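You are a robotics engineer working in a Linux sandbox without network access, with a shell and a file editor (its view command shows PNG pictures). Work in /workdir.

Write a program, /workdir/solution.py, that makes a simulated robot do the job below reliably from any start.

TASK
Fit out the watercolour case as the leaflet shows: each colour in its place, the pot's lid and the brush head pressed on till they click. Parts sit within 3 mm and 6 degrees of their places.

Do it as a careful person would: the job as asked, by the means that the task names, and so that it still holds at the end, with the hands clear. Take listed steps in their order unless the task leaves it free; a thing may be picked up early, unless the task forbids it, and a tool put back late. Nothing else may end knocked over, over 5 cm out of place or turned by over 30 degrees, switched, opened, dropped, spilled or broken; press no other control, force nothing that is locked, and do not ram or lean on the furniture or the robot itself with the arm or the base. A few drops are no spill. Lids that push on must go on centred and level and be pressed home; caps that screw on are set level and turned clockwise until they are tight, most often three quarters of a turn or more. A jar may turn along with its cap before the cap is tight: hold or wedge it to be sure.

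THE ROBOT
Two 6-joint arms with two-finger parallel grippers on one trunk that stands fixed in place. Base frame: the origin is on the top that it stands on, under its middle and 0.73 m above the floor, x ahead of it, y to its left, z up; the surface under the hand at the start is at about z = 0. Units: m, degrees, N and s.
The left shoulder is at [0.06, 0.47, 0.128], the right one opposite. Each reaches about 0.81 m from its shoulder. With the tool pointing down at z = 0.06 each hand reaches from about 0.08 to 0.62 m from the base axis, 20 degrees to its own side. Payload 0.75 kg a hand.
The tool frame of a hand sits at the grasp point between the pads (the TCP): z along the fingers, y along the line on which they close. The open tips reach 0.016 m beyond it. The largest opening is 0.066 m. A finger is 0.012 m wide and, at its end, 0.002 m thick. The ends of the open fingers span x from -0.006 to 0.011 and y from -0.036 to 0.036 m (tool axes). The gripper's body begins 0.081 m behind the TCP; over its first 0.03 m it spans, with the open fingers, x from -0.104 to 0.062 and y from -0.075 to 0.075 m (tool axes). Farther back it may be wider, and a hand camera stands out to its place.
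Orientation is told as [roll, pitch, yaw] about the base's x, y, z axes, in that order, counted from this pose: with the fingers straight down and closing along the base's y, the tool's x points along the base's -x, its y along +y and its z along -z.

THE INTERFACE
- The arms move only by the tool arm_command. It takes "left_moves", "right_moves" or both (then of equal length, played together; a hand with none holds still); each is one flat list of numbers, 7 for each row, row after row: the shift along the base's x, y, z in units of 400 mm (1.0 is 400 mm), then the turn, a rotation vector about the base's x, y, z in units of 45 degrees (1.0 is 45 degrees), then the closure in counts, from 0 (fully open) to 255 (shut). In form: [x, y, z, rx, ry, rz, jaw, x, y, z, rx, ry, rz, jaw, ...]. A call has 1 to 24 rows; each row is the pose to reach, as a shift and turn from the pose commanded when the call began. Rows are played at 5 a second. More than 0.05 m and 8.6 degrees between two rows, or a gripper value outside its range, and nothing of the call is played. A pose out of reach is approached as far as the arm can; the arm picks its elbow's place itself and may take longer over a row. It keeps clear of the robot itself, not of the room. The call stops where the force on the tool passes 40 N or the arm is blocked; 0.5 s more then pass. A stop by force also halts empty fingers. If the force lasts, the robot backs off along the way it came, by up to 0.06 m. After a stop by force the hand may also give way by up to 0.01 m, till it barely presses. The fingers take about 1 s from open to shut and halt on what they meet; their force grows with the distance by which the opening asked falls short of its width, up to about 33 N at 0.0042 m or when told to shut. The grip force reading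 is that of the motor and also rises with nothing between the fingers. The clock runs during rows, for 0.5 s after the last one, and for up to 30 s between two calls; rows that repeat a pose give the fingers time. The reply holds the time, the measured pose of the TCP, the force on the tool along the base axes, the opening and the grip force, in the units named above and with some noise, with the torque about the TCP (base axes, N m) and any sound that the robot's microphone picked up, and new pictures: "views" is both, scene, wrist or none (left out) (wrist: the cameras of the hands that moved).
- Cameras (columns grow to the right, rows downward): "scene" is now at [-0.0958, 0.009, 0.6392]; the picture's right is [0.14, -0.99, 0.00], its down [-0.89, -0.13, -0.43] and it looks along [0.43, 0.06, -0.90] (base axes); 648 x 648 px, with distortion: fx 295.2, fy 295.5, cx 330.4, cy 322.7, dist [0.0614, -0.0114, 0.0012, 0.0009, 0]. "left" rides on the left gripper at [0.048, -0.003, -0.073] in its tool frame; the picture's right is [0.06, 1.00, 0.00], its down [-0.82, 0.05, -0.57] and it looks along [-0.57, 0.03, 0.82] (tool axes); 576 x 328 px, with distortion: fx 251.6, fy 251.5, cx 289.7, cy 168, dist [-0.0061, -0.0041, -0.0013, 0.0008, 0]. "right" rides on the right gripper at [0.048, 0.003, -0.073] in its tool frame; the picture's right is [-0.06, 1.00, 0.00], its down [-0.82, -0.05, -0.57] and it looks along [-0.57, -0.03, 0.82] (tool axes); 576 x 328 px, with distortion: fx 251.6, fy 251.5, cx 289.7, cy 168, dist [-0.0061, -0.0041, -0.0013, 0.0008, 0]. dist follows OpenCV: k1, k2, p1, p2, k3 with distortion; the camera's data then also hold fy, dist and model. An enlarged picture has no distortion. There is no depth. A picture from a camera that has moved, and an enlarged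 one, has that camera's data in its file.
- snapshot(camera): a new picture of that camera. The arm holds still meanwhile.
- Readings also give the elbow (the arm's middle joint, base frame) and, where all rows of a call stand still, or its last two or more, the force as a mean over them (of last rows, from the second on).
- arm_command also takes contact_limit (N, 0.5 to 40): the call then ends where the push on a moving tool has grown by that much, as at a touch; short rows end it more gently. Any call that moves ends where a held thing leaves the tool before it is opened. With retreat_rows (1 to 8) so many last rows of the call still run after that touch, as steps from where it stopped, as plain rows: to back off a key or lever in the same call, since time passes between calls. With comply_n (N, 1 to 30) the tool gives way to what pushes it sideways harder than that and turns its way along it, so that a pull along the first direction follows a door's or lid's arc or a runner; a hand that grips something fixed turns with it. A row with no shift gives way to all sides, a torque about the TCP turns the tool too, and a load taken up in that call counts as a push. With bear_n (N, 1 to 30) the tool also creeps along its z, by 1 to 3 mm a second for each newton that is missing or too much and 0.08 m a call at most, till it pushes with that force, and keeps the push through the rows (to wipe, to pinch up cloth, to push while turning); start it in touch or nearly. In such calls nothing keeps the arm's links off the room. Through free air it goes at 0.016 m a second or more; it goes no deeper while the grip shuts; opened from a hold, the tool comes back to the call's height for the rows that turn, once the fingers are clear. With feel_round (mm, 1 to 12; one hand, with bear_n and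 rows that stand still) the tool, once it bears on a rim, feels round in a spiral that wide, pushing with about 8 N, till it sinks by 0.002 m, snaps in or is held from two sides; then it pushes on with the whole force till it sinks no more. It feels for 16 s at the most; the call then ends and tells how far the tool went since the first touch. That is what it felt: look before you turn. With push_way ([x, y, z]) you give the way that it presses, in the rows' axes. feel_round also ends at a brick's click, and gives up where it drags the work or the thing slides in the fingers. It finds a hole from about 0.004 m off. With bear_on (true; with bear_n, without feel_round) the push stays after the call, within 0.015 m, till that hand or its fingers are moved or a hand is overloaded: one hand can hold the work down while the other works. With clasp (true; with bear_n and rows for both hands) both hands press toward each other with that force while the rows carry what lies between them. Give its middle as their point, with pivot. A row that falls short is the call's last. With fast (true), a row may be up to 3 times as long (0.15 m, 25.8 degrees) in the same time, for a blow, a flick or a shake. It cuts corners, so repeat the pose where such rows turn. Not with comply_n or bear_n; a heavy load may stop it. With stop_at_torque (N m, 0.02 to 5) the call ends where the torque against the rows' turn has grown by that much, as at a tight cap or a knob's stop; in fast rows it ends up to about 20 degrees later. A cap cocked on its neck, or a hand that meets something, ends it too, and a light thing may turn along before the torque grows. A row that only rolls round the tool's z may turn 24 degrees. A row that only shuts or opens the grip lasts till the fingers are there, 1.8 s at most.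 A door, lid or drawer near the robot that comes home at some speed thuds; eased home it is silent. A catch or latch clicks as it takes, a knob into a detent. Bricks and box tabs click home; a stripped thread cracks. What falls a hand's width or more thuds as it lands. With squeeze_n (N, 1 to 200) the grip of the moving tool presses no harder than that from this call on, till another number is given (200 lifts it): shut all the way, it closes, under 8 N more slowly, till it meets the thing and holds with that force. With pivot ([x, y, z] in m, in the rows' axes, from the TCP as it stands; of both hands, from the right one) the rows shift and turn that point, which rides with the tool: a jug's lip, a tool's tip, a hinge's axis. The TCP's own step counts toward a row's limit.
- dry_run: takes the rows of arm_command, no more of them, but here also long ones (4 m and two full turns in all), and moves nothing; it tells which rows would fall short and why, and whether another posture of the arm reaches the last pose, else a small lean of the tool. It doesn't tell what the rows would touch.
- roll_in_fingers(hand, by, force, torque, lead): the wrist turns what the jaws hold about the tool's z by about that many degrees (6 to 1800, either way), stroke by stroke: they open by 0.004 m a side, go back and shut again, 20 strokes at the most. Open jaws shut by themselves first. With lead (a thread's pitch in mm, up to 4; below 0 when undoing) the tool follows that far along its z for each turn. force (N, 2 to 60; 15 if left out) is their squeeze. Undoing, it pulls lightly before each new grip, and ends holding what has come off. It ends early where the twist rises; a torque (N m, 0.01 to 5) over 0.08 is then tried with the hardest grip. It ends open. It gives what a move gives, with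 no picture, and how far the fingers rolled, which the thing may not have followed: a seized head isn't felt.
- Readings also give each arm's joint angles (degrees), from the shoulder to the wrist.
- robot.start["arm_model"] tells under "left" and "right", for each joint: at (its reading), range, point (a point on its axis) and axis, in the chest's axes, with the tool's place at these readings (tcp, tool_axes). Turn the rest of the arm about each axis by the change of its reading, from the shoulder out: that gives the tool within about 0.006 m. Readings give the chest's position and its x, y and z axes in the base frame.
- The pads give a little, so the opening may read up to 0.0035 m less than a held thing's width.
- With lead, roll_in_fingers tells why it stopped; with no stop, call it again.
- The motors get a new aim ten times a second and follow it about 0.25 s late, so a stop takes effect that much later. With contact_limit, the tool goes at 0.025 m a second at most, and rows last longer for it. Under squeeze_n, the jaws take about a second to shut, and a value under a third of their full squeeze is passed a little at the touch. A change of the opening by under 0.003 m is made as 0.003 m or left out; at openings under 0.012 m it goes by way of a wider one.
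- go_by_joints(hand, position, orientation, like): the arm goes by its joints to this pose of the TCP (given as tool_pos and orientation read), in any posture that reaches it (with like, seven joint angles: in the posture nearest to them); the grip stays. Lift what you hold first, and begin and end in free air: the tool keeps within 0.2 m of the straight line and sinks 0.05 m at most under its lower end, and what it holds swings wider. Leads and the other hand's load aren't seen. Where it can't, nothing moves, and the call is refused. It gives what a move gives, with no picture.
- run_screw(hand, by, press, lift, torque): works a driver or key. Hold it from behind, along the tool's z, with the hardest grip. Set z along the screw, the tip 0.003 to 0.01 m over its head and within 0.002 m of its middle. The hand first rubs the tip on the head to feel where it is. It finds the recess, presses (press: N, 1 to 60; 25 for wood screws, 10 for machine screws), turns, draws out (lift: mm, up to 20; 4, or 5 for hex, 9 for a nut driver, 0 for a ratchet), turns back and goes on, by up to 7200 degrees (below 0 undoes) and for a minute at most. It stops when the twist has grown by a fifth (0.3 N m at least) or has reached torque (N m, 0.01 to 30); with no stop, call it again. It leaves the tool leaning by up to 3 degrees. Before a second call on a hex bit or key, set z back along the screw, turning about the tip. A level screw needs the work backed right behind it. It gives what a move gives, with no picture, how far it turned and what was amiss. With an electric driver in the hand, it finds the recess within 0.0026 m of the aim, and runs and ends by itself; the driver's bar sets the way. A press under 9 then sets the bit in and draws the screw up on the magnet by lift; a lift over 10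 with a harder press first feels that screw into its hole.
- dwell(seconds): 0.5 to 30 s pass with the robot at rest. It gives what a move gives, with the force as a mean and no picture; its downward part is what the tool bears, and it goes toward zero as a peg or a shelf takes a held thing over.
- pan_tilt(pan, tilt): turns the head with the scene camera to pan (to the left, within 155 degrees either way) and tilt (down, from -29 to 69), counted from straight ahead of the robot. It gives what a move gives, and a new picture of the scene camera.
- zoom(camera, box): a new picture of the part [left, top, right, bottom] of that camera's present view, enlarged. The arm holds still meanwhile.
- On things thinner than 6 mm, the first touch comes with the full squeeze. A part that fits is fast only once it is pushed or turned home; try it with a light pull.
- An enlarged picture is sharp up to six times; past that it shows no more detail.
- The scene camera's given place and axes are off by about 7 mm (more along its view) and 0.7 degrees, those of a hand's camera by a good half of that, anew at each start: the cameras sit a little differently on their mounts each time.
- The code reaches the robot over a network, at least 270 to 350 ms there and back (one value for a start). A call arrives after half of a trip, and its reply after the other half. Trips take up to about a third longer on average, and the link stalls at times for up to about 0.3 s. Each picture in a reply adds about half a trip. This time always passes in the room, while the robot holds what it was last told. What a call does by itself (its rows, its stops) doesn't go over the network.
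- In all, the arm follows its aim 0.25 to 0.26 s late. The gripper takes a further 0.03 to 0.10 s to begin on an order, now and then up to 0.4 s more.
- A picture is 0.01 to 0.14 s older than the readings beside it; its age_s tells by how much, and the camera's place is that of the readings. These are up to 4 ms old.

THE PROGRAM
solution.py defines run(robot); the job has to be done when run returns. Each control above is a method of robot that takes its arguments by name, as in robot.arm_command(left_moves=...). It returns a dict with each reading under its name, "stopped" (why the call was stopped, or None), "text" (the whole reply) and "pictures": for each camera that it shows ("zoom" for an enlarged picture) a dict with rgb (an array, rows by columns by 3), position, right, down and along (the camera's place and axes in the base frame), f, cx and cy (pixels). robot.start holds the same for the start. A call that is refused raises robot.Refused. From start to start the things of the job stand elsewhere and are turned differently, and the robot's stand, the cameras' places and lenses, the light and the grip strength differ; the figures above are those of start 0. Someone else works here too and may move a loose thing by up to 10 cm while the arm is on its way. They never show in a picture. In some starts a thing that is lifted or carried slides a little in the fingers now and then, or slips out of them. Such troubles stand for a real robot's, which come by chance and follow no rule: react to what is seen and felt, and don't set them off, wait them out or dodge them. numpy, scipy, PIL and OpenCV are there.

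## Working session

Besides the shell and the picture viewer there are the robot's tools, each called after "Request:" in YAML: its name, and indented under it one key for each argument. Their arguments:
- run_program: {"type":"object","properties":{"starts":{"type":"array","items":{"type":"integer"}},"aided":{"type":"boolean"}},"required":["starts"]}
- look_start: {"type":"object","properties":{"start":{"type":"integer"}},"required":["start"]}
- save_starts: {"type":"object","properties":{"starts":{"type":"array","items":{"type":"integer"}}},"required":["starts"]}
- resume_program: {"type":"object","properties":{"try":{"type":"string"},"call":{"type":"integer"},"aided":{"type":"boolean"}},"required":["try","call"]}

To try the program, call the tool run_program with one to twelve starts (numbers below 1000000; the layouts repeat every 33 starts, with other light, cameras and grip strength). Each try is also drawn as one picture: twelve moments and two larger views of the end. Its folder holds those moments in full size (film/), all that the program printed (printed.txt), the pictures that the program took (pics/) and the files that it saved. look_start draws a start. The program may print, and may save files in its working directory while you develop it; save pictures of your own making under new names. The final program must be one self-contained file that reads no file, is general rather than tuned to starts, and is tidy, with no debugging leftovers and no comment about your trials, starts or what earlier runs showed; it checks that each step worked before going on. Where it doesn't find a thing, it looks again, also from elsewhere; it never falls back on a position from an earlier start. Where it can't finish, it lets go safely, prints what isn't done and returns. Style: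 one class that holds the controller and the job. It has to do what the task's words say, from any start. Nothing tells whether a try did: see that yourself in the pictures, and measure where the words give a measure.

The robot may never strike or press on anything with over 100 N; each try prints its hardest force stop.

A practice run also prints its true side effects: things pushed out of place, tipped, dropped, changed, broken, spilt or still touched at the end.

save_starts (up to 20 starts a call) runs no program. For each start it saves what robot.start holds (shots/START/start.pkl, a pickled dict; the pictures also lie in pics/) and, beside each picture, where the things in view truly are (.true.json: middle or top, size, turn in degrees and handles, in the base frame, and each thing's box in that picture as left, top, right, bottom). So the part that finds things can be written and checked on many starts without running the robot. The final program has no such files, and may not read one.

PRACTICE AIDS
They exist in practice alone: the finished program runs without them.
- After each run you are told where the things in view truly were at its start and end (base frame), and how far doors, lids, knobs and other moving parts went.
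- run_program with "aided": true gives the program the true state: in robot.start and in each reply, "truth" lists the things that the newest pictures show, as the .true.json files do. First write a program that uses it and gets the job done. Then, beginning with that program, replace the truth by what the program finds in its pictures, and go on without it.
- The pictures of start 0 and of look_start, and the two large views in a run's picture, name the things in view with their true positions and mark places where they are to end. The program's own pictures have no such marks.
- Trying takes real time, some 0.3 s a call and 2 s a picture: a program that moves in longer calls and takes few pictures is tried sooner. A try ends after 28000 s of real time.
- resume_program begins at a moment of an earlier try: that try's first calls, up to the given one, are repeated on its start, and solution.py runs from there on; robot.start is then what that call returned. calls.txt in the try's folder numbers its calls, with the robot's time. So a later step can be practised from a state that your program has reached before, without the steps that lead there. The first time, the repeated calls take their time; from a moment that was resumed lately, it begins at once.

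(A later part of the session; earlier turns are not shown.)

```bash
cd /workdir; ls; ls src dev; wc -l src/*.py main.py; cat build.sh; cat solution.py; cat dev/devjob.py
```

```text
__pycache__
build.sh
dev
main.py
mont.py
pics
runs
shots
solution.py
src
start0
dev:
__pycache__
an1.py
an2.py
an3.py
an4.py
an5.py
an6.py
armfit.py
armfit2.py
ba.py
body.py
cal0.pkl
cal0.py
cal1.pkl
cal1.py
casefit.py
col1.py
col2.py
data.py
det1.py
det2.py
det3.py
det4.py
det5.py
devjob.py
dry1.py
dry2.py
dry3.py
ed.py
exp1.py
fing2.py
fing3.py
fingfit.py
geo.py
gr.py
gr2.py
kin.py
l.sh
o1.py
off.py
partfit.py
partfit2.py
plan1.py
plot.py
prof.py
reg.py
s.py
scene0.pkl
scenefit.py
shp.py
st.py
sv.py
t1.py
t10.py
t11.py
t12.py
t2.py
t3.py
t4.py
t5.py
t6.py
t7.py
t8.py
t9.py
vis.py
wb.py
wb2.py

src:
a_geom.py
b_shapes.py
c_vision.py
d_gripper.py
e_job.py
f_detect.py
g_plan.py
h_calibrate.py
i_handle.py
j_run.py
z_run.py
   154 src/a_geom.py
   216 src/b_shapes.py
   295 src/c_vision.py
    97 src/d_gripper.py
   239 src/e_job.py
   221 src/f_detect.py
   120 src/g_plan.py
    63 src/h_calibrate.py
   261 src/i_handle.py
   163 src/j_run.py
     3 src/z_run.py
  1832 main.py
  3664 total
#!/bin/bash
cd /workdir; cat src/[a-z]_*.py > main.py
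import sys
sys.path.insert(0,'/workdir');sys.path.insert(0,'/workdir/dev')
from devjob import *
def run(robot):
    J=Dev(robot);J.limit=6
    J.go()
import pickle,copy,time,os
from main import *
import main
np.set_printoptions(precision=2,suppress=True,linewidth=200)
def short(p):return gap(p,np.eye(4))/np.repeat([1,DEG],3)
def dg(a,b):return gap(a,b)/np.repeat([1,DEG],3)
MODELS={m.name:m for m in(*PARTS,CASE,BOARD)}
def draw(v,things,others=(),sc=1):
    im=cv2.resize(np.ascontiguousarray(np.clip(v.rgb,0,255).astype(np.uint8)[...,::-1]),None,fx=sc,fy=sc,interpolation=cv2.INTER_CUBIC)
    for t in things:
        e=visible_edges(v,t,others);off,st=seek_edges(v,e,2);tol=0.6+0.12*pixels_per_mm(v,t.pose[:3,3])
        for p,w,o,s in zip(e.pixels,e.weights,off,st):
            f=np.exp(-.5*(o/tol)**2)*np.sqrt(s*s/(s*s+9))
            cv2.circle(im,tuple(int(x) for x in np.round(((p+.5)*sc-.5)*16)),int(8+16*w),(0,int(255*f),int(255*(1-f))),-1,cv2.LINE_AA,4)
    return im
class Counter:
    def __init__(s,robot,n=0):s.r=robot;s.n=n;s.start=robot.start;s.Refused=robot.Refused;s.keys=set(robot.start);s.hook=None
    def __getattr__(s,name):
        f=getattr(s.r,name)
        def call(**k):
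            s.n+=1;r=f(**k)
            if s.hook:s.hook(name,r)
            return r
        return call
class Pk(pickle.Pickler):
    def persistent_id(s,o):
        if isinstance(o,SimpleNamespace):
            if hasattr(o,'hull'):return o.name
            if hasattr(o,'smooth'):return 'view'
class Un(pickle.Unpickler):
    def persistent_load(s,i):return MODELS.get(i)
class Dev(Job):
    def save(s):
        Pk(open(f'dbg/state{s.robot.n}.pk','wb')).dump({k:v for k,v in vars(s).items() if k not in('robot','out','pics','reply','grasps','truth','troubles') and not callable(v)});s.log('state',s.robot.n)
    @classmethod
    def resume(cls,robot,run,n):
        import glob
        s=cls.__new__(cls);vars(s).update(Un(open(glob.glob(f'/workdir/runs/{run}*/dbg/state{n}.pk')[0],'rb')).load())
        s.robot=Counter(robot,n);s.robot.hook=s.hook;s.out=open('log.txt','w');s.pics=[];s.t0=time.time();os.makedirs('dbg',exist_ok=True);s.grasps={m.name:grasps(m) for m in PARTS};s.prepare=lambda:None;s.nt=0;s.troubles=(RuntimeError,ValueError,robot.Refused);s.clicks=0
        for a in s.arms:a.clicked=False
        for p,f in zip(s.places,leaflet(s.case)):vars(p).update({k:v for k,v in vars(f).items() if k not in('thing','base')})
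        return s
    def hook(s,name,r):
        if r.get('heard'):s.log('HEARD',r['heard'])
    def go(s,f=None):
        try:(f or s.run)()
        except Exception as e:
            import traceback;s.log('EXC',traceback.format_exc()[-700:] if not isinstance(e,KeyError) else e)
        finally:s.dump()
    def __init__(s,robot):
        s.t0=time.time();s.pics=[];s.tag='';s.out=open('log.txt','w');s.n=0;s.t=0;s.truth=robot.start.get('truth',[]);os.makedirs('dbg',exist_ok=True);robot=Counter(robot);robot.hook=s.hook;super().__init__(robot)
    def log(s,*a):print(s.n,'%.0fs'%s.t,*[('%.2f'%x if isinstance(x,float) else x) for x in a],file=s.out,flush=True)
    def read(s,arm,reply):
        super().read(arm,reply);s.t=reply.get('t',0);s.reply=reply
        if reply.get('stopped'):s.log('STOPPED',reply['stopped'])
        if 'out of reach' in reply.get('text',''):s.log('SHORT',[l for l in reply['text'].split('\n') if 'out of reach' in l],(arm.q/DEG).round())
    def show(s,label,things,v=None,others=None):
        im=draw(v or s.view,things,s.things if others is None else others);cv2.putText(im,f'{s.n} {label}',(4,14),0,.5,(0,255,255));cv2.imwrite(f'dbg/{s.n:03d}_{label.split()[0]}.png',im)
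    def hand_view(s,arm,points):
        v=s.view=super().hand_view(arm,points);s.n+=1
        s.keep(dict(n=s.n,casts=s.casts,drift=arm.drift,placed={p.name:[i for i,t in enumerate(s.things) if t is p.thing] for p in s.places if p.thing},camera=arm.name,rgb=v.rgb.astype(np.uint8),f=v.f,centre=v.centre,pose=v.pose,tag=s.tag,opening=arm.opening,tool=s.tool(arm),q=arm.q,free=np.packbits(v.free),held=arm.held and arm.held.shape.name,grasp=arm.grasp,things=[(t.shape.name,t.pose.copy()) for t in s.things]))
        return v
    def keep(s,d):pickle.dump(d,open(f'dbg/{s.n:03d}.pkl','wb'))
    def survey(s):
        super().survey();s.log('survey',[(t.shape.name,round(float(t.score),2)) for t in s.things if hasattr(t,'score') and t.score<.66],'missing',[m.name for m in PARTS if s.missing(m)])
    def inspect(s,point,distance,follow_up=True):
        if not s.sweep and not any(s.missing(p.shape) for p in s.places if p.name in s.only):return
        n=len(s.things);super().inspect(point,distance,follow_up);s.log('inspect',point,[(t.shape.name,round(float(t.score),2),t.pose[:3,3],t.pose[2,2].round(2)) for t in s.things[n:]]);s.show('inspect',s.things[n:])
    def plan(s,thing,seat=None,variety=0):
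        p=super().plan(thing,seat,variety)
        if getattr(s,'dry',None):s.log('dry',len(s.dry),'ok',sorted(a for a,b in s.dry if b)[::6],'no',sorted(a for a,b in s.dry if not b)[::-6]);s.dry=[]
        if p:s.log('== plan',s.tag,p.arm.name,'final' if p.final else 'stage',float(p.cost),'lean',(angle_between(np.array([(thing.pose@p.grasp)[:3,2],(p.goal@p.grasp)[:3,2]]),-Z)/DEG).round(),thing.pose[:3,3].round(),p.goal[:3,3].round())
        return p
    only=None;sweep=True
    def advance(s,place):
        if s.only and place.name not in s.only:return
        s.tag=place.name;s.save();return super().advance(place)
    def refind(s,arm,thing):
        b=thing.pose
        try:super().refind(arm,thing)
        finally:s.log('refind',float(thing.score),dg(thing.pose,b).round(1),*([list(PAINTS)[thing.paints.min(0).argmin()],thing.paints.min(1)] if thing.shape is PAN else []));s.show('refind %.2f'%thing.score,[thing])
    def take(s,thing,plan):
        try:super().take(thing,plan)
        finally:s.log('took',plan.arm.opening,float(plan.width))
    def measure_grasp(s,arm,others=()):
        b=inverse(arm.grasp)
        try:super().measure_grasp(arm,others)
        finally:s.log('  grasp',float(arm.held.match),dg(inverse(arm.grasp),b));s.show('grasp',[arm.held],others=())
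    def register(s,arm,place):
        b=arm.drift;bp=place.base.thing.pose;super().register(arm,place);base=place.base.thing;T=s.tool(arm)
        s.log('  reg',float(s.case.match),float(base.match),dg(T,inverse(arm.drift)@T),*(['base',dg(base.pose,bp)[[0,1,5]]] if base is not s.case else []))
        s.show('register',[s.case]+[base]*(base is not s.case)+[arm.held]*bool(arm.held))
    def lower(s,arm,goal,height):
        s.goal=goal;a=dg(s.tool(arm)@inverse(arm.grasp),goal);r=super().lower(arm,goal,height)
        s.log('  lower',float(height),a[[0,1,2,5]],'->',dg(s.tool(arm)@inverse(arm.grasp),goal),'f',arm.force.round());return r
    def play(s,arm,aims,**k):
        q0,a0=arm.q,arm.aim
        try:return super().play(arm,aims,**k)
        finally:
            if s.pressing:s.log('    p',dg(s.tool(arm)@inverse(arm.grasp),s.goal).round(1),arm.force.round())
            r=s.reply;s.pics.append(dict(arm=arm.name,q0=q0,a0=a0,aim=aims[-1],q=arm.q,bias=arm.bias,anchored=arm.anchored,f=r[arm.name+'_contact_force'],mf=r.get(arm.name+'_mean force'),m=r[arm.name+'_moment'],held=bool(arm.held),k=k,t=s.t,stopped=r['stopped'],rows=len(aims)))
    def move(s,arm,path,pace=40,free=True):
        s.before=s.tool(arm),arm.q;s.moves=getattr(s,'moves',0)+1;super().move(arm,path,pace,free)
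    def plunge(s,arm,goal,place):
        depth=place.depth;s.goal=goal;s.moves=0;super().plunge(arm,goal,place);T,q=s.before;h=(T@inverse(arm.grasp)-goal)[2,3];r=s.has_entered(arm,goal,place);F=shift(-place.shape.half[2]*Z)
        s.cross=s.tool(arm,s.swung(arm,q,depth-h))@inverse(arm.grasp)
        s.log('  plunge',r,s.moves,'h %.1f'%(h-depth),dg(s.cross@F,shift(depth*Z)@goal@F)[[0,1,3,4,5]].round(1),'->',dg(s.tool(arm)@inverse(arm.grasp)@F,goal@F)[:3].round(1),'f',arm.force.round());return r
    def rub(s,arm,goal,radius,centre):
        r=super().rub(arm,goal,radius,centre);s.goal=goal;F=shift(-arm.held.shape.half[2]*Z);s.log('  rub',radius,dg(s.tool(arm)@inverse(arm.grasp)@F,s.goal@F).round(1),'f',arm.force.round());return r
    def push_home(s,arm,goal,place):
        r=super().push_home(arm,goal,place)
        if not r or place.depth>8:s.log('  HOME' if r else '  NOT HOME',dg(s.tool(arm)@inverse(arm.grasp),goal).round(1))
        return r
    def is_allowed(s,arm,tool):
        n=s.robot.n;r=super().is_allowed(arm,tool)
        if s.robot.n>n:s.dry=getattr(s,'dry',[])+[(round(float(room_to_base(arm.links,s.joints(arm,tool)))),r)]
        return r
    def press(s,arm,goal):
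        s.goal=goal;s.pressing=True
        try:r=super().press(arm,goal)
        finally:s.pressing=False
    pressing=False
    def let_go(s,arm):
        super().let_go(arm)
    def note(s,trouble):
        s.log('TROUBLE',trouble);s.nt=getattr(s,'nt',0)+1
        if isinstance(trouble,ValueError):
            import traceback;s.log(traceback.format_exc()[-600:])
        if s.nt>getattr(s,'limit',6):raise KeyError('too many troubles')
    def sits(s,view,thing,place):
        import main
        got={};fb=main.fit_best
        def spy(v,item,*a,**k):fb(v,item,*a,**k);got['pose']=item.pose
        main.fit_best=spy
        try:r=super().sits(view,thing,place)
        finally:main.fit_best=fb
        t=SimpleNamespace(shape=thing.shape,pose=got['pose']);N=[*PAINTS,'white'];m=paint_misfits(view,t,[o for o in s.things if o is not thing]) if thing.shape is PAN else None
        if m is not None:m=np.r_[m[0],m[1,0]]
        s.log('CHECK' if view.shade else 'REVIEW',place.name,bool(r),float(thing.match),dg(nearest_twin(t.shape,t.pose,s.seat(place)),s.seat(place)).round(1),*([N[np.argsort(m)[0]],N[np.argsort(m)[1]],float(np.sort(m)[1])] if m is not None else []))
        if not view.shade:s.n+=1
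        s.show('check',[t],view,[o for o in s.things if o is not thing]);return r
    def dump(s):
        s.log('END real %.0f cpu %.0f'%(time.time()-s.t0,time.process_time()),[p.name for p in s.places if not p.thing and (not s.only or p.name in s.only)])
        pickle.dump(dict(start=s.robot.start,pics=s.pics,case=s.case.pose,scene=s.scene_pose,board=s.board.pose,casts=s.casts,arms=[{k:v for k,v in vars(a).items() if k!='held'} for a in s.arms]),open('log.pkl','wb'))
```

```bash
cd /workdir; cat src/a_geom.py src/b_shapes.py
```

```text
"""Fits out the watercolour case with two arms, a scene camera and two hand cameras.

Every part has an edge model that is searched for and fitted in enlarged pictures. Cameras and
arms are calibrated on the case. A part is measured just before it is gripped, again in the hand
together with its place, and once more after it is let go. Lengths are in mm, angles in radians.
"""
from types import SimpleNamespace

import cv2
import numpy as np
from numpy.lib.stride_tricks import sliding_window_view
from scipy.optimize import least_squares, linear_sum_assignment
from scipy.spatial.transform import Rotation

DEG = np.pi / 180
X, Y, Z = np.eye(3)


# ---------------------------------------------------------------- rigid motions

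def unit(v):
    return v / (np.linalg.norm(v, axis=-1, keepdims=True) + 1e-12)


def rigid(rotation=np.eye(3), place=np.zeros(3)):
    """Poses (4 x 4) from rotation matrices and places; leading axes broadcast."""
    lead = np.broadcast_shapes(np.shape(rotation)[:-2], np.shape(place)[:-1])
    pose = np.zeros(lead + (4, 4))
    pose[..., :3, :3], pose[..., :3, 3], pose[..., 3, 3] = rotation, place, 1
    return pose


def shift(place):
    return rigid(place=place)


def turn(axis, angle=1.0):
    """Poses turned by the rotation vectors axis * angle."""
    vector = np.asarray(axis, float) * np.asarray(angle, float)[..., None]
    matrices = Rotation.from_rotvec(vector.reshape(-1, 3)).as_matrix()
    return rigid(matrices.reshape(vector.shape + (3,)))


def inverse(pose):
    back = np.swapaxes(pose[..., :3, :3], -1, -2)
    return rigid(back, -(back @ pose[..., :3, 3:])[..., 0])


def spin(pose, vectors):
    return vectors @ np.swapaxes(pose[..., :3, :3], -1, -2)


def carry(pose, points):
    return spin(pose, points) + pose[..., None, :3, 3]


def nudged(pose, step):
    """The pose shifted by step[:3] and turned about its own origin by step[3:], in outer axes."""
    return rigid(turn(step[3:])[:3, :3] @ pose[:3, :3], pose[:3, 3] + step[:3])


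def gap(pose, base):
    """The step that nudges base into pose."""
    rotation = Rotation.from_matrix(pose[:3, :3] @ base[:3, :3].T)
    return np.r_[pose[:3, 3] - base[:3, 3], rotation.as_rotvec()]


def angle_between(a, b):
    return np.arccos(np.clip((unit(a) * unit(b)).sum(-1), -1, 1))


def lies_flat(pose):
    """Whether one of the pose's axes is upright."""
    return np.abs(pose[..., 2, :3]).max(-1) > np.cos(2 * DEG)


def levelled(pose, axis=None):
    """The pose turned the shortest way till one of its axes, by default the nearest, is upright."""
    if axis is None:
        nearest = np.abs(pose[2, :3]).argmax()
        axis = np.eye(3)[nearest] * np.sign(pose[2, nearest])
    up = spin(pose, axis)
    return nudged(pose, np.r_[0, 0, 0, unit(np.cross(up, Z) + 1e-9 * X) * angle_between(up, Z)])


def all_pairs(first, second):
    """Every pose of first followed by every pose of second."""
    return (first.reshape(-1, 1, 4, 4) @ second.reshape(1, -1, 4, 4)).reshape(-1, 4, 4)


def grid(*axes):
    return np.stack(np.meshgrid(*axes, indexing="ij"), -1).reshape(-1, len(axes)).astype(float)


# ---------------------------------------------------------------- arm kinematics

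def arm_links(model, chest):
    """Link sizes and joint ranges from the robot's arm model, for joints about z, y, y, z, y, z."""
    moving = [0, 1, 3, 4, 5, 6]
    points, axes = 1000 * np.array(model["point"])[moving], np.array(model["axis"])[moving]
    fore = points[4] - points[2]
    hand = 1000 * np.array(model["tcp"]) - points[4]
    signs = np.sign([axes[0, 2], 1, 1, axes[3] @ fore, 1, axes[5] @ hand])
    upper = points[2] - points[1]
    pitch = DEG * model["at"][1]
    upper_lean = np.arcsin(upper @ np.cross(axes[1], Z) / np.linalg.norm(upper)) - pitch
    return SimpleNamespace(
        shoulder=1000 * np.array(chest) + points[1], upper=np.linalg.norm(upper),
        upper_lean=upper_lean, fore=np.linalg.norm(fore), hand=np.linalg.norm(hand),
        limits=np.sort(DEG * np.array(model["range"])[moving] * signs[:, None]))


def forward(links, q):
    """Tool poses for joint angles q (..., 6)."""
    q = np.moveaxis(np.asarray(q, float), -1, 0)
    waist = turn(Z, q[0])
    upper, fore = waist @ turn(Y, q[1] + links.upper_lean), waist @ turn(Y, q[1] + q[2])
    tool = fore @ turn(Z, q[3]) @ turn(Y, q[4]) @ turn(Z, q[5])
    tool[..., :3, 3] = (links.shoulder + links.upper * upper[..., :3, 2]
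                        + links.fore * fore[..., :3, 2] + links.hand * tool[..., :3, 2])
    return tool


def backward(links, tool):
    """Joint angles with the elbow up and the wrist bent down; out of reach the arm is straight."""
    x, y, z = np.moveaxis(tool[..., :3, 3] - links.hand * tool[..., :3, 2] - links.shoulder, -1, 0)
    waist, out = np.arctan2(y, x), np.hypot(x, y)
    span, slope = np.hypot(out, z), np.arctan2(out, z)
    a, b = links.upper, links.fore
    upper = slope - np.arccos(np.clip((a * a + span ** 2 - b * b) / (2 * a * span), -1, 1))
    fore = slope + np.arccos(np.clip((b * b + span ** 2 - a * a) / (2 * b * span), -1, 1))
    w = turn(Y, -fore) @ turn(Z, -waist) @ tool
    shoulder = upper - links.upper_lean
    return np.stack([waist, shoulder, fore - shoulder, np.arctan2(w[..., 1, 2], w[..., 0, 2]),
                     np.arccos(np.clip(w[..., 2, 2], -1, 1)),
                     np.arctan2(w[..., 2, 1], -w[..., 2, 0])], -1)


def lead(q, heading):
    """How far the aims must lie ahead of the soft joints: for weight, and for friction."""
    upper, fore = np.sin(q[1]), np.sin(q[1] + q[2])
    sag = np.array([0, 1.05 * upper + 0.78 * fore, 0.6 * fore, 0, 0, 0])
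    friction = np.array([0.27, 0.27 + 0.36 * abs(sag[1]), 0.42, 0.11, 0.11, 0.33])
    return DEG * (friction * heading - sag)


def thrifty_step(slopes, error):
    """A joint step against a weighted error; as every move scatters, it moves few joints."""
    slopes[:3, 5] = 0
    choices = slopes * grid(*[(0, 1)] * 6)[1:, None]
    steps = np.linalg.pinv(choices, 1e-9) @ error
    scatter = choices * DEG * np.array([0.09, 0.12, 0.16, 0.08, 0.1, 0.12])
    return steps[np.argmin(((steps @ slopes.T - error) ** 2).sum(1) + (scatter ** 2).sum((1, 2)))]


# ---------------------------------------------------------------- edge models
# A row of an edge table: point, direction, the normals of the two faces that meet there, radius
# of rounding, side and slope (for the outline of a round wall), weight, and polarity (1 where
# the inside of a loop is known to be darker).

def edge_rows(points, direction, faces, radius=0, side=0, slope=0, weight=1, polarity=0):
    vectors = [np.broadcast_to(v, points.shape) for v in (points, direction, *faces)]
    numbers = [np.broadcast_to(n, len(points)) for n in (radius, side, slope, weight, polarity)]
    return np.column_stack(vectors + numbers).astype(float)


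def meeting_faces(kind, out):
    return {"flat": (Z, Z), "top": (Z, out), "foot": (-Z, out), "floor": (-out, -out)}[kind]


def line(a, b, count, faces=(Z, Z), **traits):
    a, b = np.array(a, float), np.array(b, float)
    along = (np.arange(count) + 0.9) / (count + 0.8)
    return edge_rows(a + along[:, None] * (b - a), unit(b - a), faces, **traits)


def frame(centre, size, counts, kind="flat", **traits):
    """A level rectangle, run through anticlockwise."""
    corners = centre + np.array([[-1, -1, 0], [1, -1, 0], [1, 1, 0], [-1, 1, 0]]) * [*size, 0] / 2
    return np.vstack([line(corners[i], corners[(i + 1) % 4], counts[i % 2],
                           meeting_faces(kind, out), **traits)
                      for i, out in enumerate((-Y, X, Y, -X))])


def ring(centre, diameter, count, kind="flat", **traits):
    out = turn(Z, (np.arange(count) + 0.5) * 2 * np.pi / count)[:, :3, 0]
    return edge_rows(centre + out * diameter / 2, np.cross(Z, out), meeting_faces(kind, out),
                     **traits)


def cuboid(size, counts, radius=0, foot=0):
    """The edges of a box, rounded by radius; at the foot, shade hides that much more of it."""
    x, y, z = np.array(size) - 2 * radius
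    uprights = [line((a * x / 2, b * y / 2, radius), (a * x / 2, b * y / 2, radius + z), counts[2],
                     (a * X, b * Y), radius=radius) for a in (1, -1) for b in (1, -1)]
    return np.vstack([frame((radius + z) * Z, (x, y), counts, "top", radius=radius),
                      frame((radius + foot) * Z, (x, y), counts, "foot", radius=radius), *uprights])


def wall(profile, count):
    """Both outlines of a round wall with this profile of (height, diameter) pairs."""
    rows, along = [], (np.arange(count) + 0.7) / (count + 0.4)
    for (z0, d0), (z1, d1) in zip(profile, profile[1:]):
        rows += [edge_rows(np.outer(z0 + along * (z1 - z0), Z), Z, (Z, Z), side=side,
                           radius=(d0 + along * (d1 - d0)) / 2, slope=(d1 - d0) / (z1 - z0) / 2)
                 for side in (1, -1)]
    return np.vstack(rows)


def pocket(centre, size, depth, counts):
    """Rim and floor of a rectangular hollow or, if size is one number, of a round one."""
    loop = ring if np.isscalar(size) else frame
    return np.vstack([loop(np.array(centre, float), size, counts),
                      loop(centre - depth * Z, size, counts, "floor", weight=0.7)])


def outline(edges, eye):
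    """Points, directions and weights (0 if unseen) of the edges for eyes in the model's frame."""
    point, direction, face_a, face_b = (edges[:, i:i + 3] for i in (0, 3, 6, 9))
    radius, side, slope, weight = edges[:, 12:16].T
    sight = eye[..., None, :] - point
    ray = unit(sight)
    facing_a, facing_b = (ray * face_a).sum(-1), (ray * face_b).sum(-1)
    crease = np.minimum(facing_a, facing_b) > 0
    middle, grazing = unit(face_a + face_b), unit(np.cross(direction, ray))
    grazing *= np.sign((grazing * middle).sum(-1))[..., None]
    out = np.where(crease[..., None], middle, grazing)
    slant = np.where(crease, np.minimum(1, 3 * np.minimum(facing_a, facing_b)), 1)
    seen = (weight * slant * np.linalg.norm(np.cross(direction, ray), axis=-1)
            * (np.maximum(facing_a, facing_b) > 0) * np.where(crease & (radius > 0), 0.2, 1))
    direction = np.broadcast_to(direction, out.shape).copy()
    k = side != 0
    if k.any():
        level = sight[..., k, :] * [1, 1, 0]
        cos = (slope[k] * sight[..., k, 2] + radius[k]) / (np.linalg.norm(level, axis=-1) + 1e-9)
        cos = np.clip(cos, -1, 1)[..., None]
        out[..., k, :] = unit(level) * cos + np.cross(Z, unit(level)) * side[k, None] * np.sqrt(1 - cos ** 2)
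        direction[..., k, :] = Z + slope[k, None] * out[..., k, :]
        seen[..., k] = weight[k] * (np.abs(cos[..., 0]) < 0.9)
    return point + radius[:, None] * out, direction, seen


def patch(centre, u, v, colour):
    """A row of a skin table: a face's middle, its half sides, and its colour (white is 1)."""
    return np.r_[centre, u, v, np.broadcast_to(colour, 3)]


def box_skin(size, inset, colour, top_colour):
    half, rows = np.array(size) / 2, []
    for i, sign in grid(range(3), (1, -1)).astype(int):
        u, v = (np.eye(3)[(i + k) % 3] * (half - inset) for k in (1, 2))
        rows.append(patch(half[2] * Z + sign * np.eye(3)[i] * half, u, sign * v,
                          top_colour if i == 2 and sign > 0 else colour))
    return rows


def round_skin(low, high, diameter, colour):
    return [patch((low + high) / 2 * Z + out * diameter / 2, np.cross(Z, out) * diameter / 16,
                  (high - low) / 2 * Z, colour)
            for out in turn(Z, np.arange(12) * np.pi / 6)[:, :3, 0]]


def shape(name, size, edges, skin=np.zeros((0, 12)), is_round=False, leans=((0, 1),), grip=0,
          sure=0.6, squeeze=200):
    """A model whose origin is the middle of its bounding box; its tables start from its foot.

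    leans lists the ways it is looked for: (degrees off upright, number of directions). It is
    gripped on its axis, grip above its middle, and counts as found from a score of sure on.
    """
    edges, skin, half = np.vstack(edges), np.array(skin, float), np.array(size) / 2
    edges[:, 2] -= half[2]
    skin[:, 2] -= half[2]
    hull = grid(*[np.linspace(-1, 1, 3 + int(h / 4)) for h in half])
    hull = hull[np.abs(hull).max(1) == 1]
    if is_round:
        hull[:, :2] = unit(hull[:, :2]) * np.abs(hull[:, :2]).max(1, keepdims=True)
    return SimpleNamespace(name=name, half=half, edges=edges, skin=skin, hull=hull * half,
                           is_round=is_round, leans=leans, grip=grip, sure=sure, squeeze=squeeze)


def attitudes(model, cell):
    """Turned poses to look for a model in, so close together that one fits within about a cell."""
    steps = int(np.pi * np.linalg.norm(model.half[:2 + model.is_round]) / cell / 1.9) + 1
    poses = []
    for degrees, count in model.leans:
        leaning = turn(turn(Z, np.arange(count) * np.pi / count)[:, :3, 0], DEG * degrees)
        yaws = 2 * steps if 0 < degrees < 180 else 1 if model.is_round else steps
        poses.append(all_pairs(turn(Z, np.arange(yaws) * np.pi / steps), leaning))
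    return np.concatenate(poses)


PAINTS = {"yellow": (0.95, 0.80, 0.12), "orange": (0.94, 0.45, 0.14), "red": (0.81, 0.21, 0.19),
          "pink": (0.92, 0.46, 0.65), "purple": (0.41, 0.24, 0.59), "blue": (0.17, 0.29, 0.70),
          "teal": (0.14, 0.60, 0.60), "green": (0.23, 0.55, 0.20), "beige": (0.85, 0.71, 0.52),
          "brown": (0.41, 0.25, 0.17), "grey": (0.55, 0.57, 0.60), "black": (0.18, 0.19, 0.19)}
ANY_PAINT, WOOD, SLATE = -1, np.array([0.55, 0.39, 0.295]), np.array([0.41, 0.47, 0.49])
CELL_PITCH, CELL_DEPTH = 26.0, 4.5

BOARD = shape("board", (320, 820, 12), [frame(12 * Z, (320, 820), (10, 24))])
CASE = shape("case", (189.8, 271.5, 22), [
    cuboid((189.8, 271.5, 22), (20, 28, 1)),
    pocket((60.8, 38.2, 22), (40, 168.6), 4.2, (6, 22)),
    pocket((0.7, 38.2, 22), (40, 168.6), 4.2, (6, 22)),
    pocket((-57.7, 88.5, 22), 51.6, 6.2, 28),
    pocket((-57.8, 12.1, 22), (34.2, 52.3), 7, (6, 9)),
    pocket((52.7, -92.5, 22), 43.1, 11.5, 28),
    ring((-42.6, -92.6, 22), 12.6, 14),
    frame((-77.6, -85.6, 22), (14.3, 50.5), (3, 8))])
PAN = shape("pan", (20, 31, 14), [
    cuboid((20, 31, 13.4), (6, 9, 4), radius=1.2, foot=0.4),
    frame(13.8 * Z, (17.8, 28.7), (6, 9), polarity=1)],
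    box_skin((20, 31, 14), 2.4, 1.08, ANY_PAINT),
    leans=((0, 1), (16, 4), (32, 6), (48, 6), (68, 4), (90, 2), (120, 2), (180, 1)), grip=0.5)
CARRIER = shape("carrier", (166, 38, 12), [
    cuboid((166, 38, 12), (28, 8, 2)),
    *[pocket(((i - 2.5) * CELL_PITCH, 0, 12), (21.6, 32.8), CELL_DEPTH, (3, 4)) for i in range(6)]],
    leans=((0, 1), (4.5, 2), (9, 4), (14, 4), (22, 1)), grip=0.5)
DISH = shape("dish", (50, 50, 18), [
    ring(18 * Z, 50, 32, "top"), pocket((0, 0, 18), 43.9, 14, 32), ring(0 * Z, 50, 32, "foot"),
    wall([(0, 50), (18, 50)], 3)],
    [patch(4 * Z, 8 * X, 8 * Y, 0.95), *round_skin(3, 15, 50, 1)],
    True, ((0, 1), (12, 1), (24, 1), (36, 1)))
BLOCK = shape("block", (50, 32, 22), [cuboid((50, 32, 22), (12, 8, 5), radius=3.1)],
              box_skin((50, 32, 22), 4, (0.6, 0.8, 0.92), (0.5, 0.75, 0.92)),
              leans=((0, 1), (14, 4), (28, 6), (42, 4), (90, 2)), sure=0.48, squeeze=4)
POT = shape("pot", (42, 42, 47.5), [
    ring(47.5 * Z, 35, 28, "top"), ring(47.5 * Z, 31, 28, polarity=1),
    ring(2 * Z, 38, 28, "foot", radius=2), wall([(3, 42), (33, 42)], 8)],
    round_skin(5, 30, 42, 1),
    True, ((0, 1), (10, 1), (20, 1), (30, 1), (40, 1), (75, 1), (90, 1), (105, 1)))
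LID = shape("lid", (41, 41, 12), [
    ring(11 * Z, 39, 36, "top", radius=1), ring(0 * Z, 41, 36, "foot"),
    wall([(0, 41), (11, 41)], 3)],
    [patch(12 * Z, 12.5 * X, 12.5 * Y, (0.37, 0.53, 0.86))],
    True, ((0, 1), (14, 1), (28, 1), (42, 1)), grip=-2, sure=0.5)
HANDLE = shape("handle", (12, 12, 81), [
    wall([(0, 12), (70, 12)], 16), ring(70 * Z, 12, 14, "top"), ring(0 * Z, 12, 12, "foot"),
    wall([(71, 6), (80, 6)], 3), ring(81 * Z, 3.8, 6, "top")],
    round_skin(18, 66, 11, (0.75, 0.56, 0.12)), True, ((0, 1), (5, 1), (72, 1), (90, 1), (108, 1)), grip=3, sure=0.45)
HEAD = shape("head", (12, 12, 57.6), [
    wall([(0, 12), (17.6, 12), (32.7, 7.7)], 5), ring(0 * Z, 12, 24, "foot"),
    ring(32.5 * Z, 7.8, 12, "foot"), wall([(32.7, 7.7), (38.7, 8.4), (44.7, 7), (50.7, 4.4), (57.6, 0.6)], 2)],
    [*round_skin(3, 24, 10, 0.2), *round_skin(36, 48, 6, (0.66, 0.47, 0.35))],
    True, ((0, 1), (90, 1)), grip=-21)
STAND = shape("stand", (40, 40, 15.5), [cuboid((40, 40, 15.5), (8, 8, 2)), ring(15.5 * Z, 14, 12)],
              [patch(15.5 * Z + 14 * out, 3 * out, 17 * np.cross(Z, out), (0.88, 0.75, 0.55))
               for out in (X, Y, -X, -Y)], sure=0.42)

PARTS = STAND, HEAD, HANDLE, POT, LID, DISH, BLOCK, CARRIER, PAN


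def leaflet(case):
    """The places in the leaflet's order: a part sinks by depth into the seat on its base, with some play."""
    def place(name, model, base, x, y, depth, play, yaw=0, snaps=False, paint=None):
        top = (base.shape.half[2] + model.half[2] - depth) * Z
        return SimpleNamespace(name=name, shape=model, base=base, depth=depth, play=play, snaps=snaps,
                               paint=paint, thing=None, clicked=False, tries=0,
                               seat=shift(top + [x, y, 0]) @ turn(Z, DEG * yaw))

    root = SimpleNamespace(shape=CASE, thing=case)
    carriers = [place(row + " carrier", CARRIER, root, x, 38.2, 4.2, 1.1, 90)
                for row, x in (("far", 60.8), ("near", 0.7))]
    pans = [place(name, PAN, carriers[i // 6], (2.5 - i % 6) * CELL_PITCH, 0, CELL_DEPTH, 0.8, paint=i)
            for i, name in enumerate(PAINTS)]
    pot = place("pot", POT, root, 52.7, -92.5, 11.5, 0.55)
    handle = place("brush handle", HANDLE, root, -42.6, -92.6, 16.4, 0.3)
    return [*carriers, *pans, place("dish", DISH, root, -57.7, 88.5, 6.2, 0.8),
            place("block", BLOCK, root, -57.8, 12.1, 6.5, 1.1, 90), pot,
            place("lid", LID, pot, 0, 0, 8.4, 0.6, snaps=True), handle,
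            place("brush head", HEAD, handle, 0, 0, 11, 0.4, snaps=True)]
```

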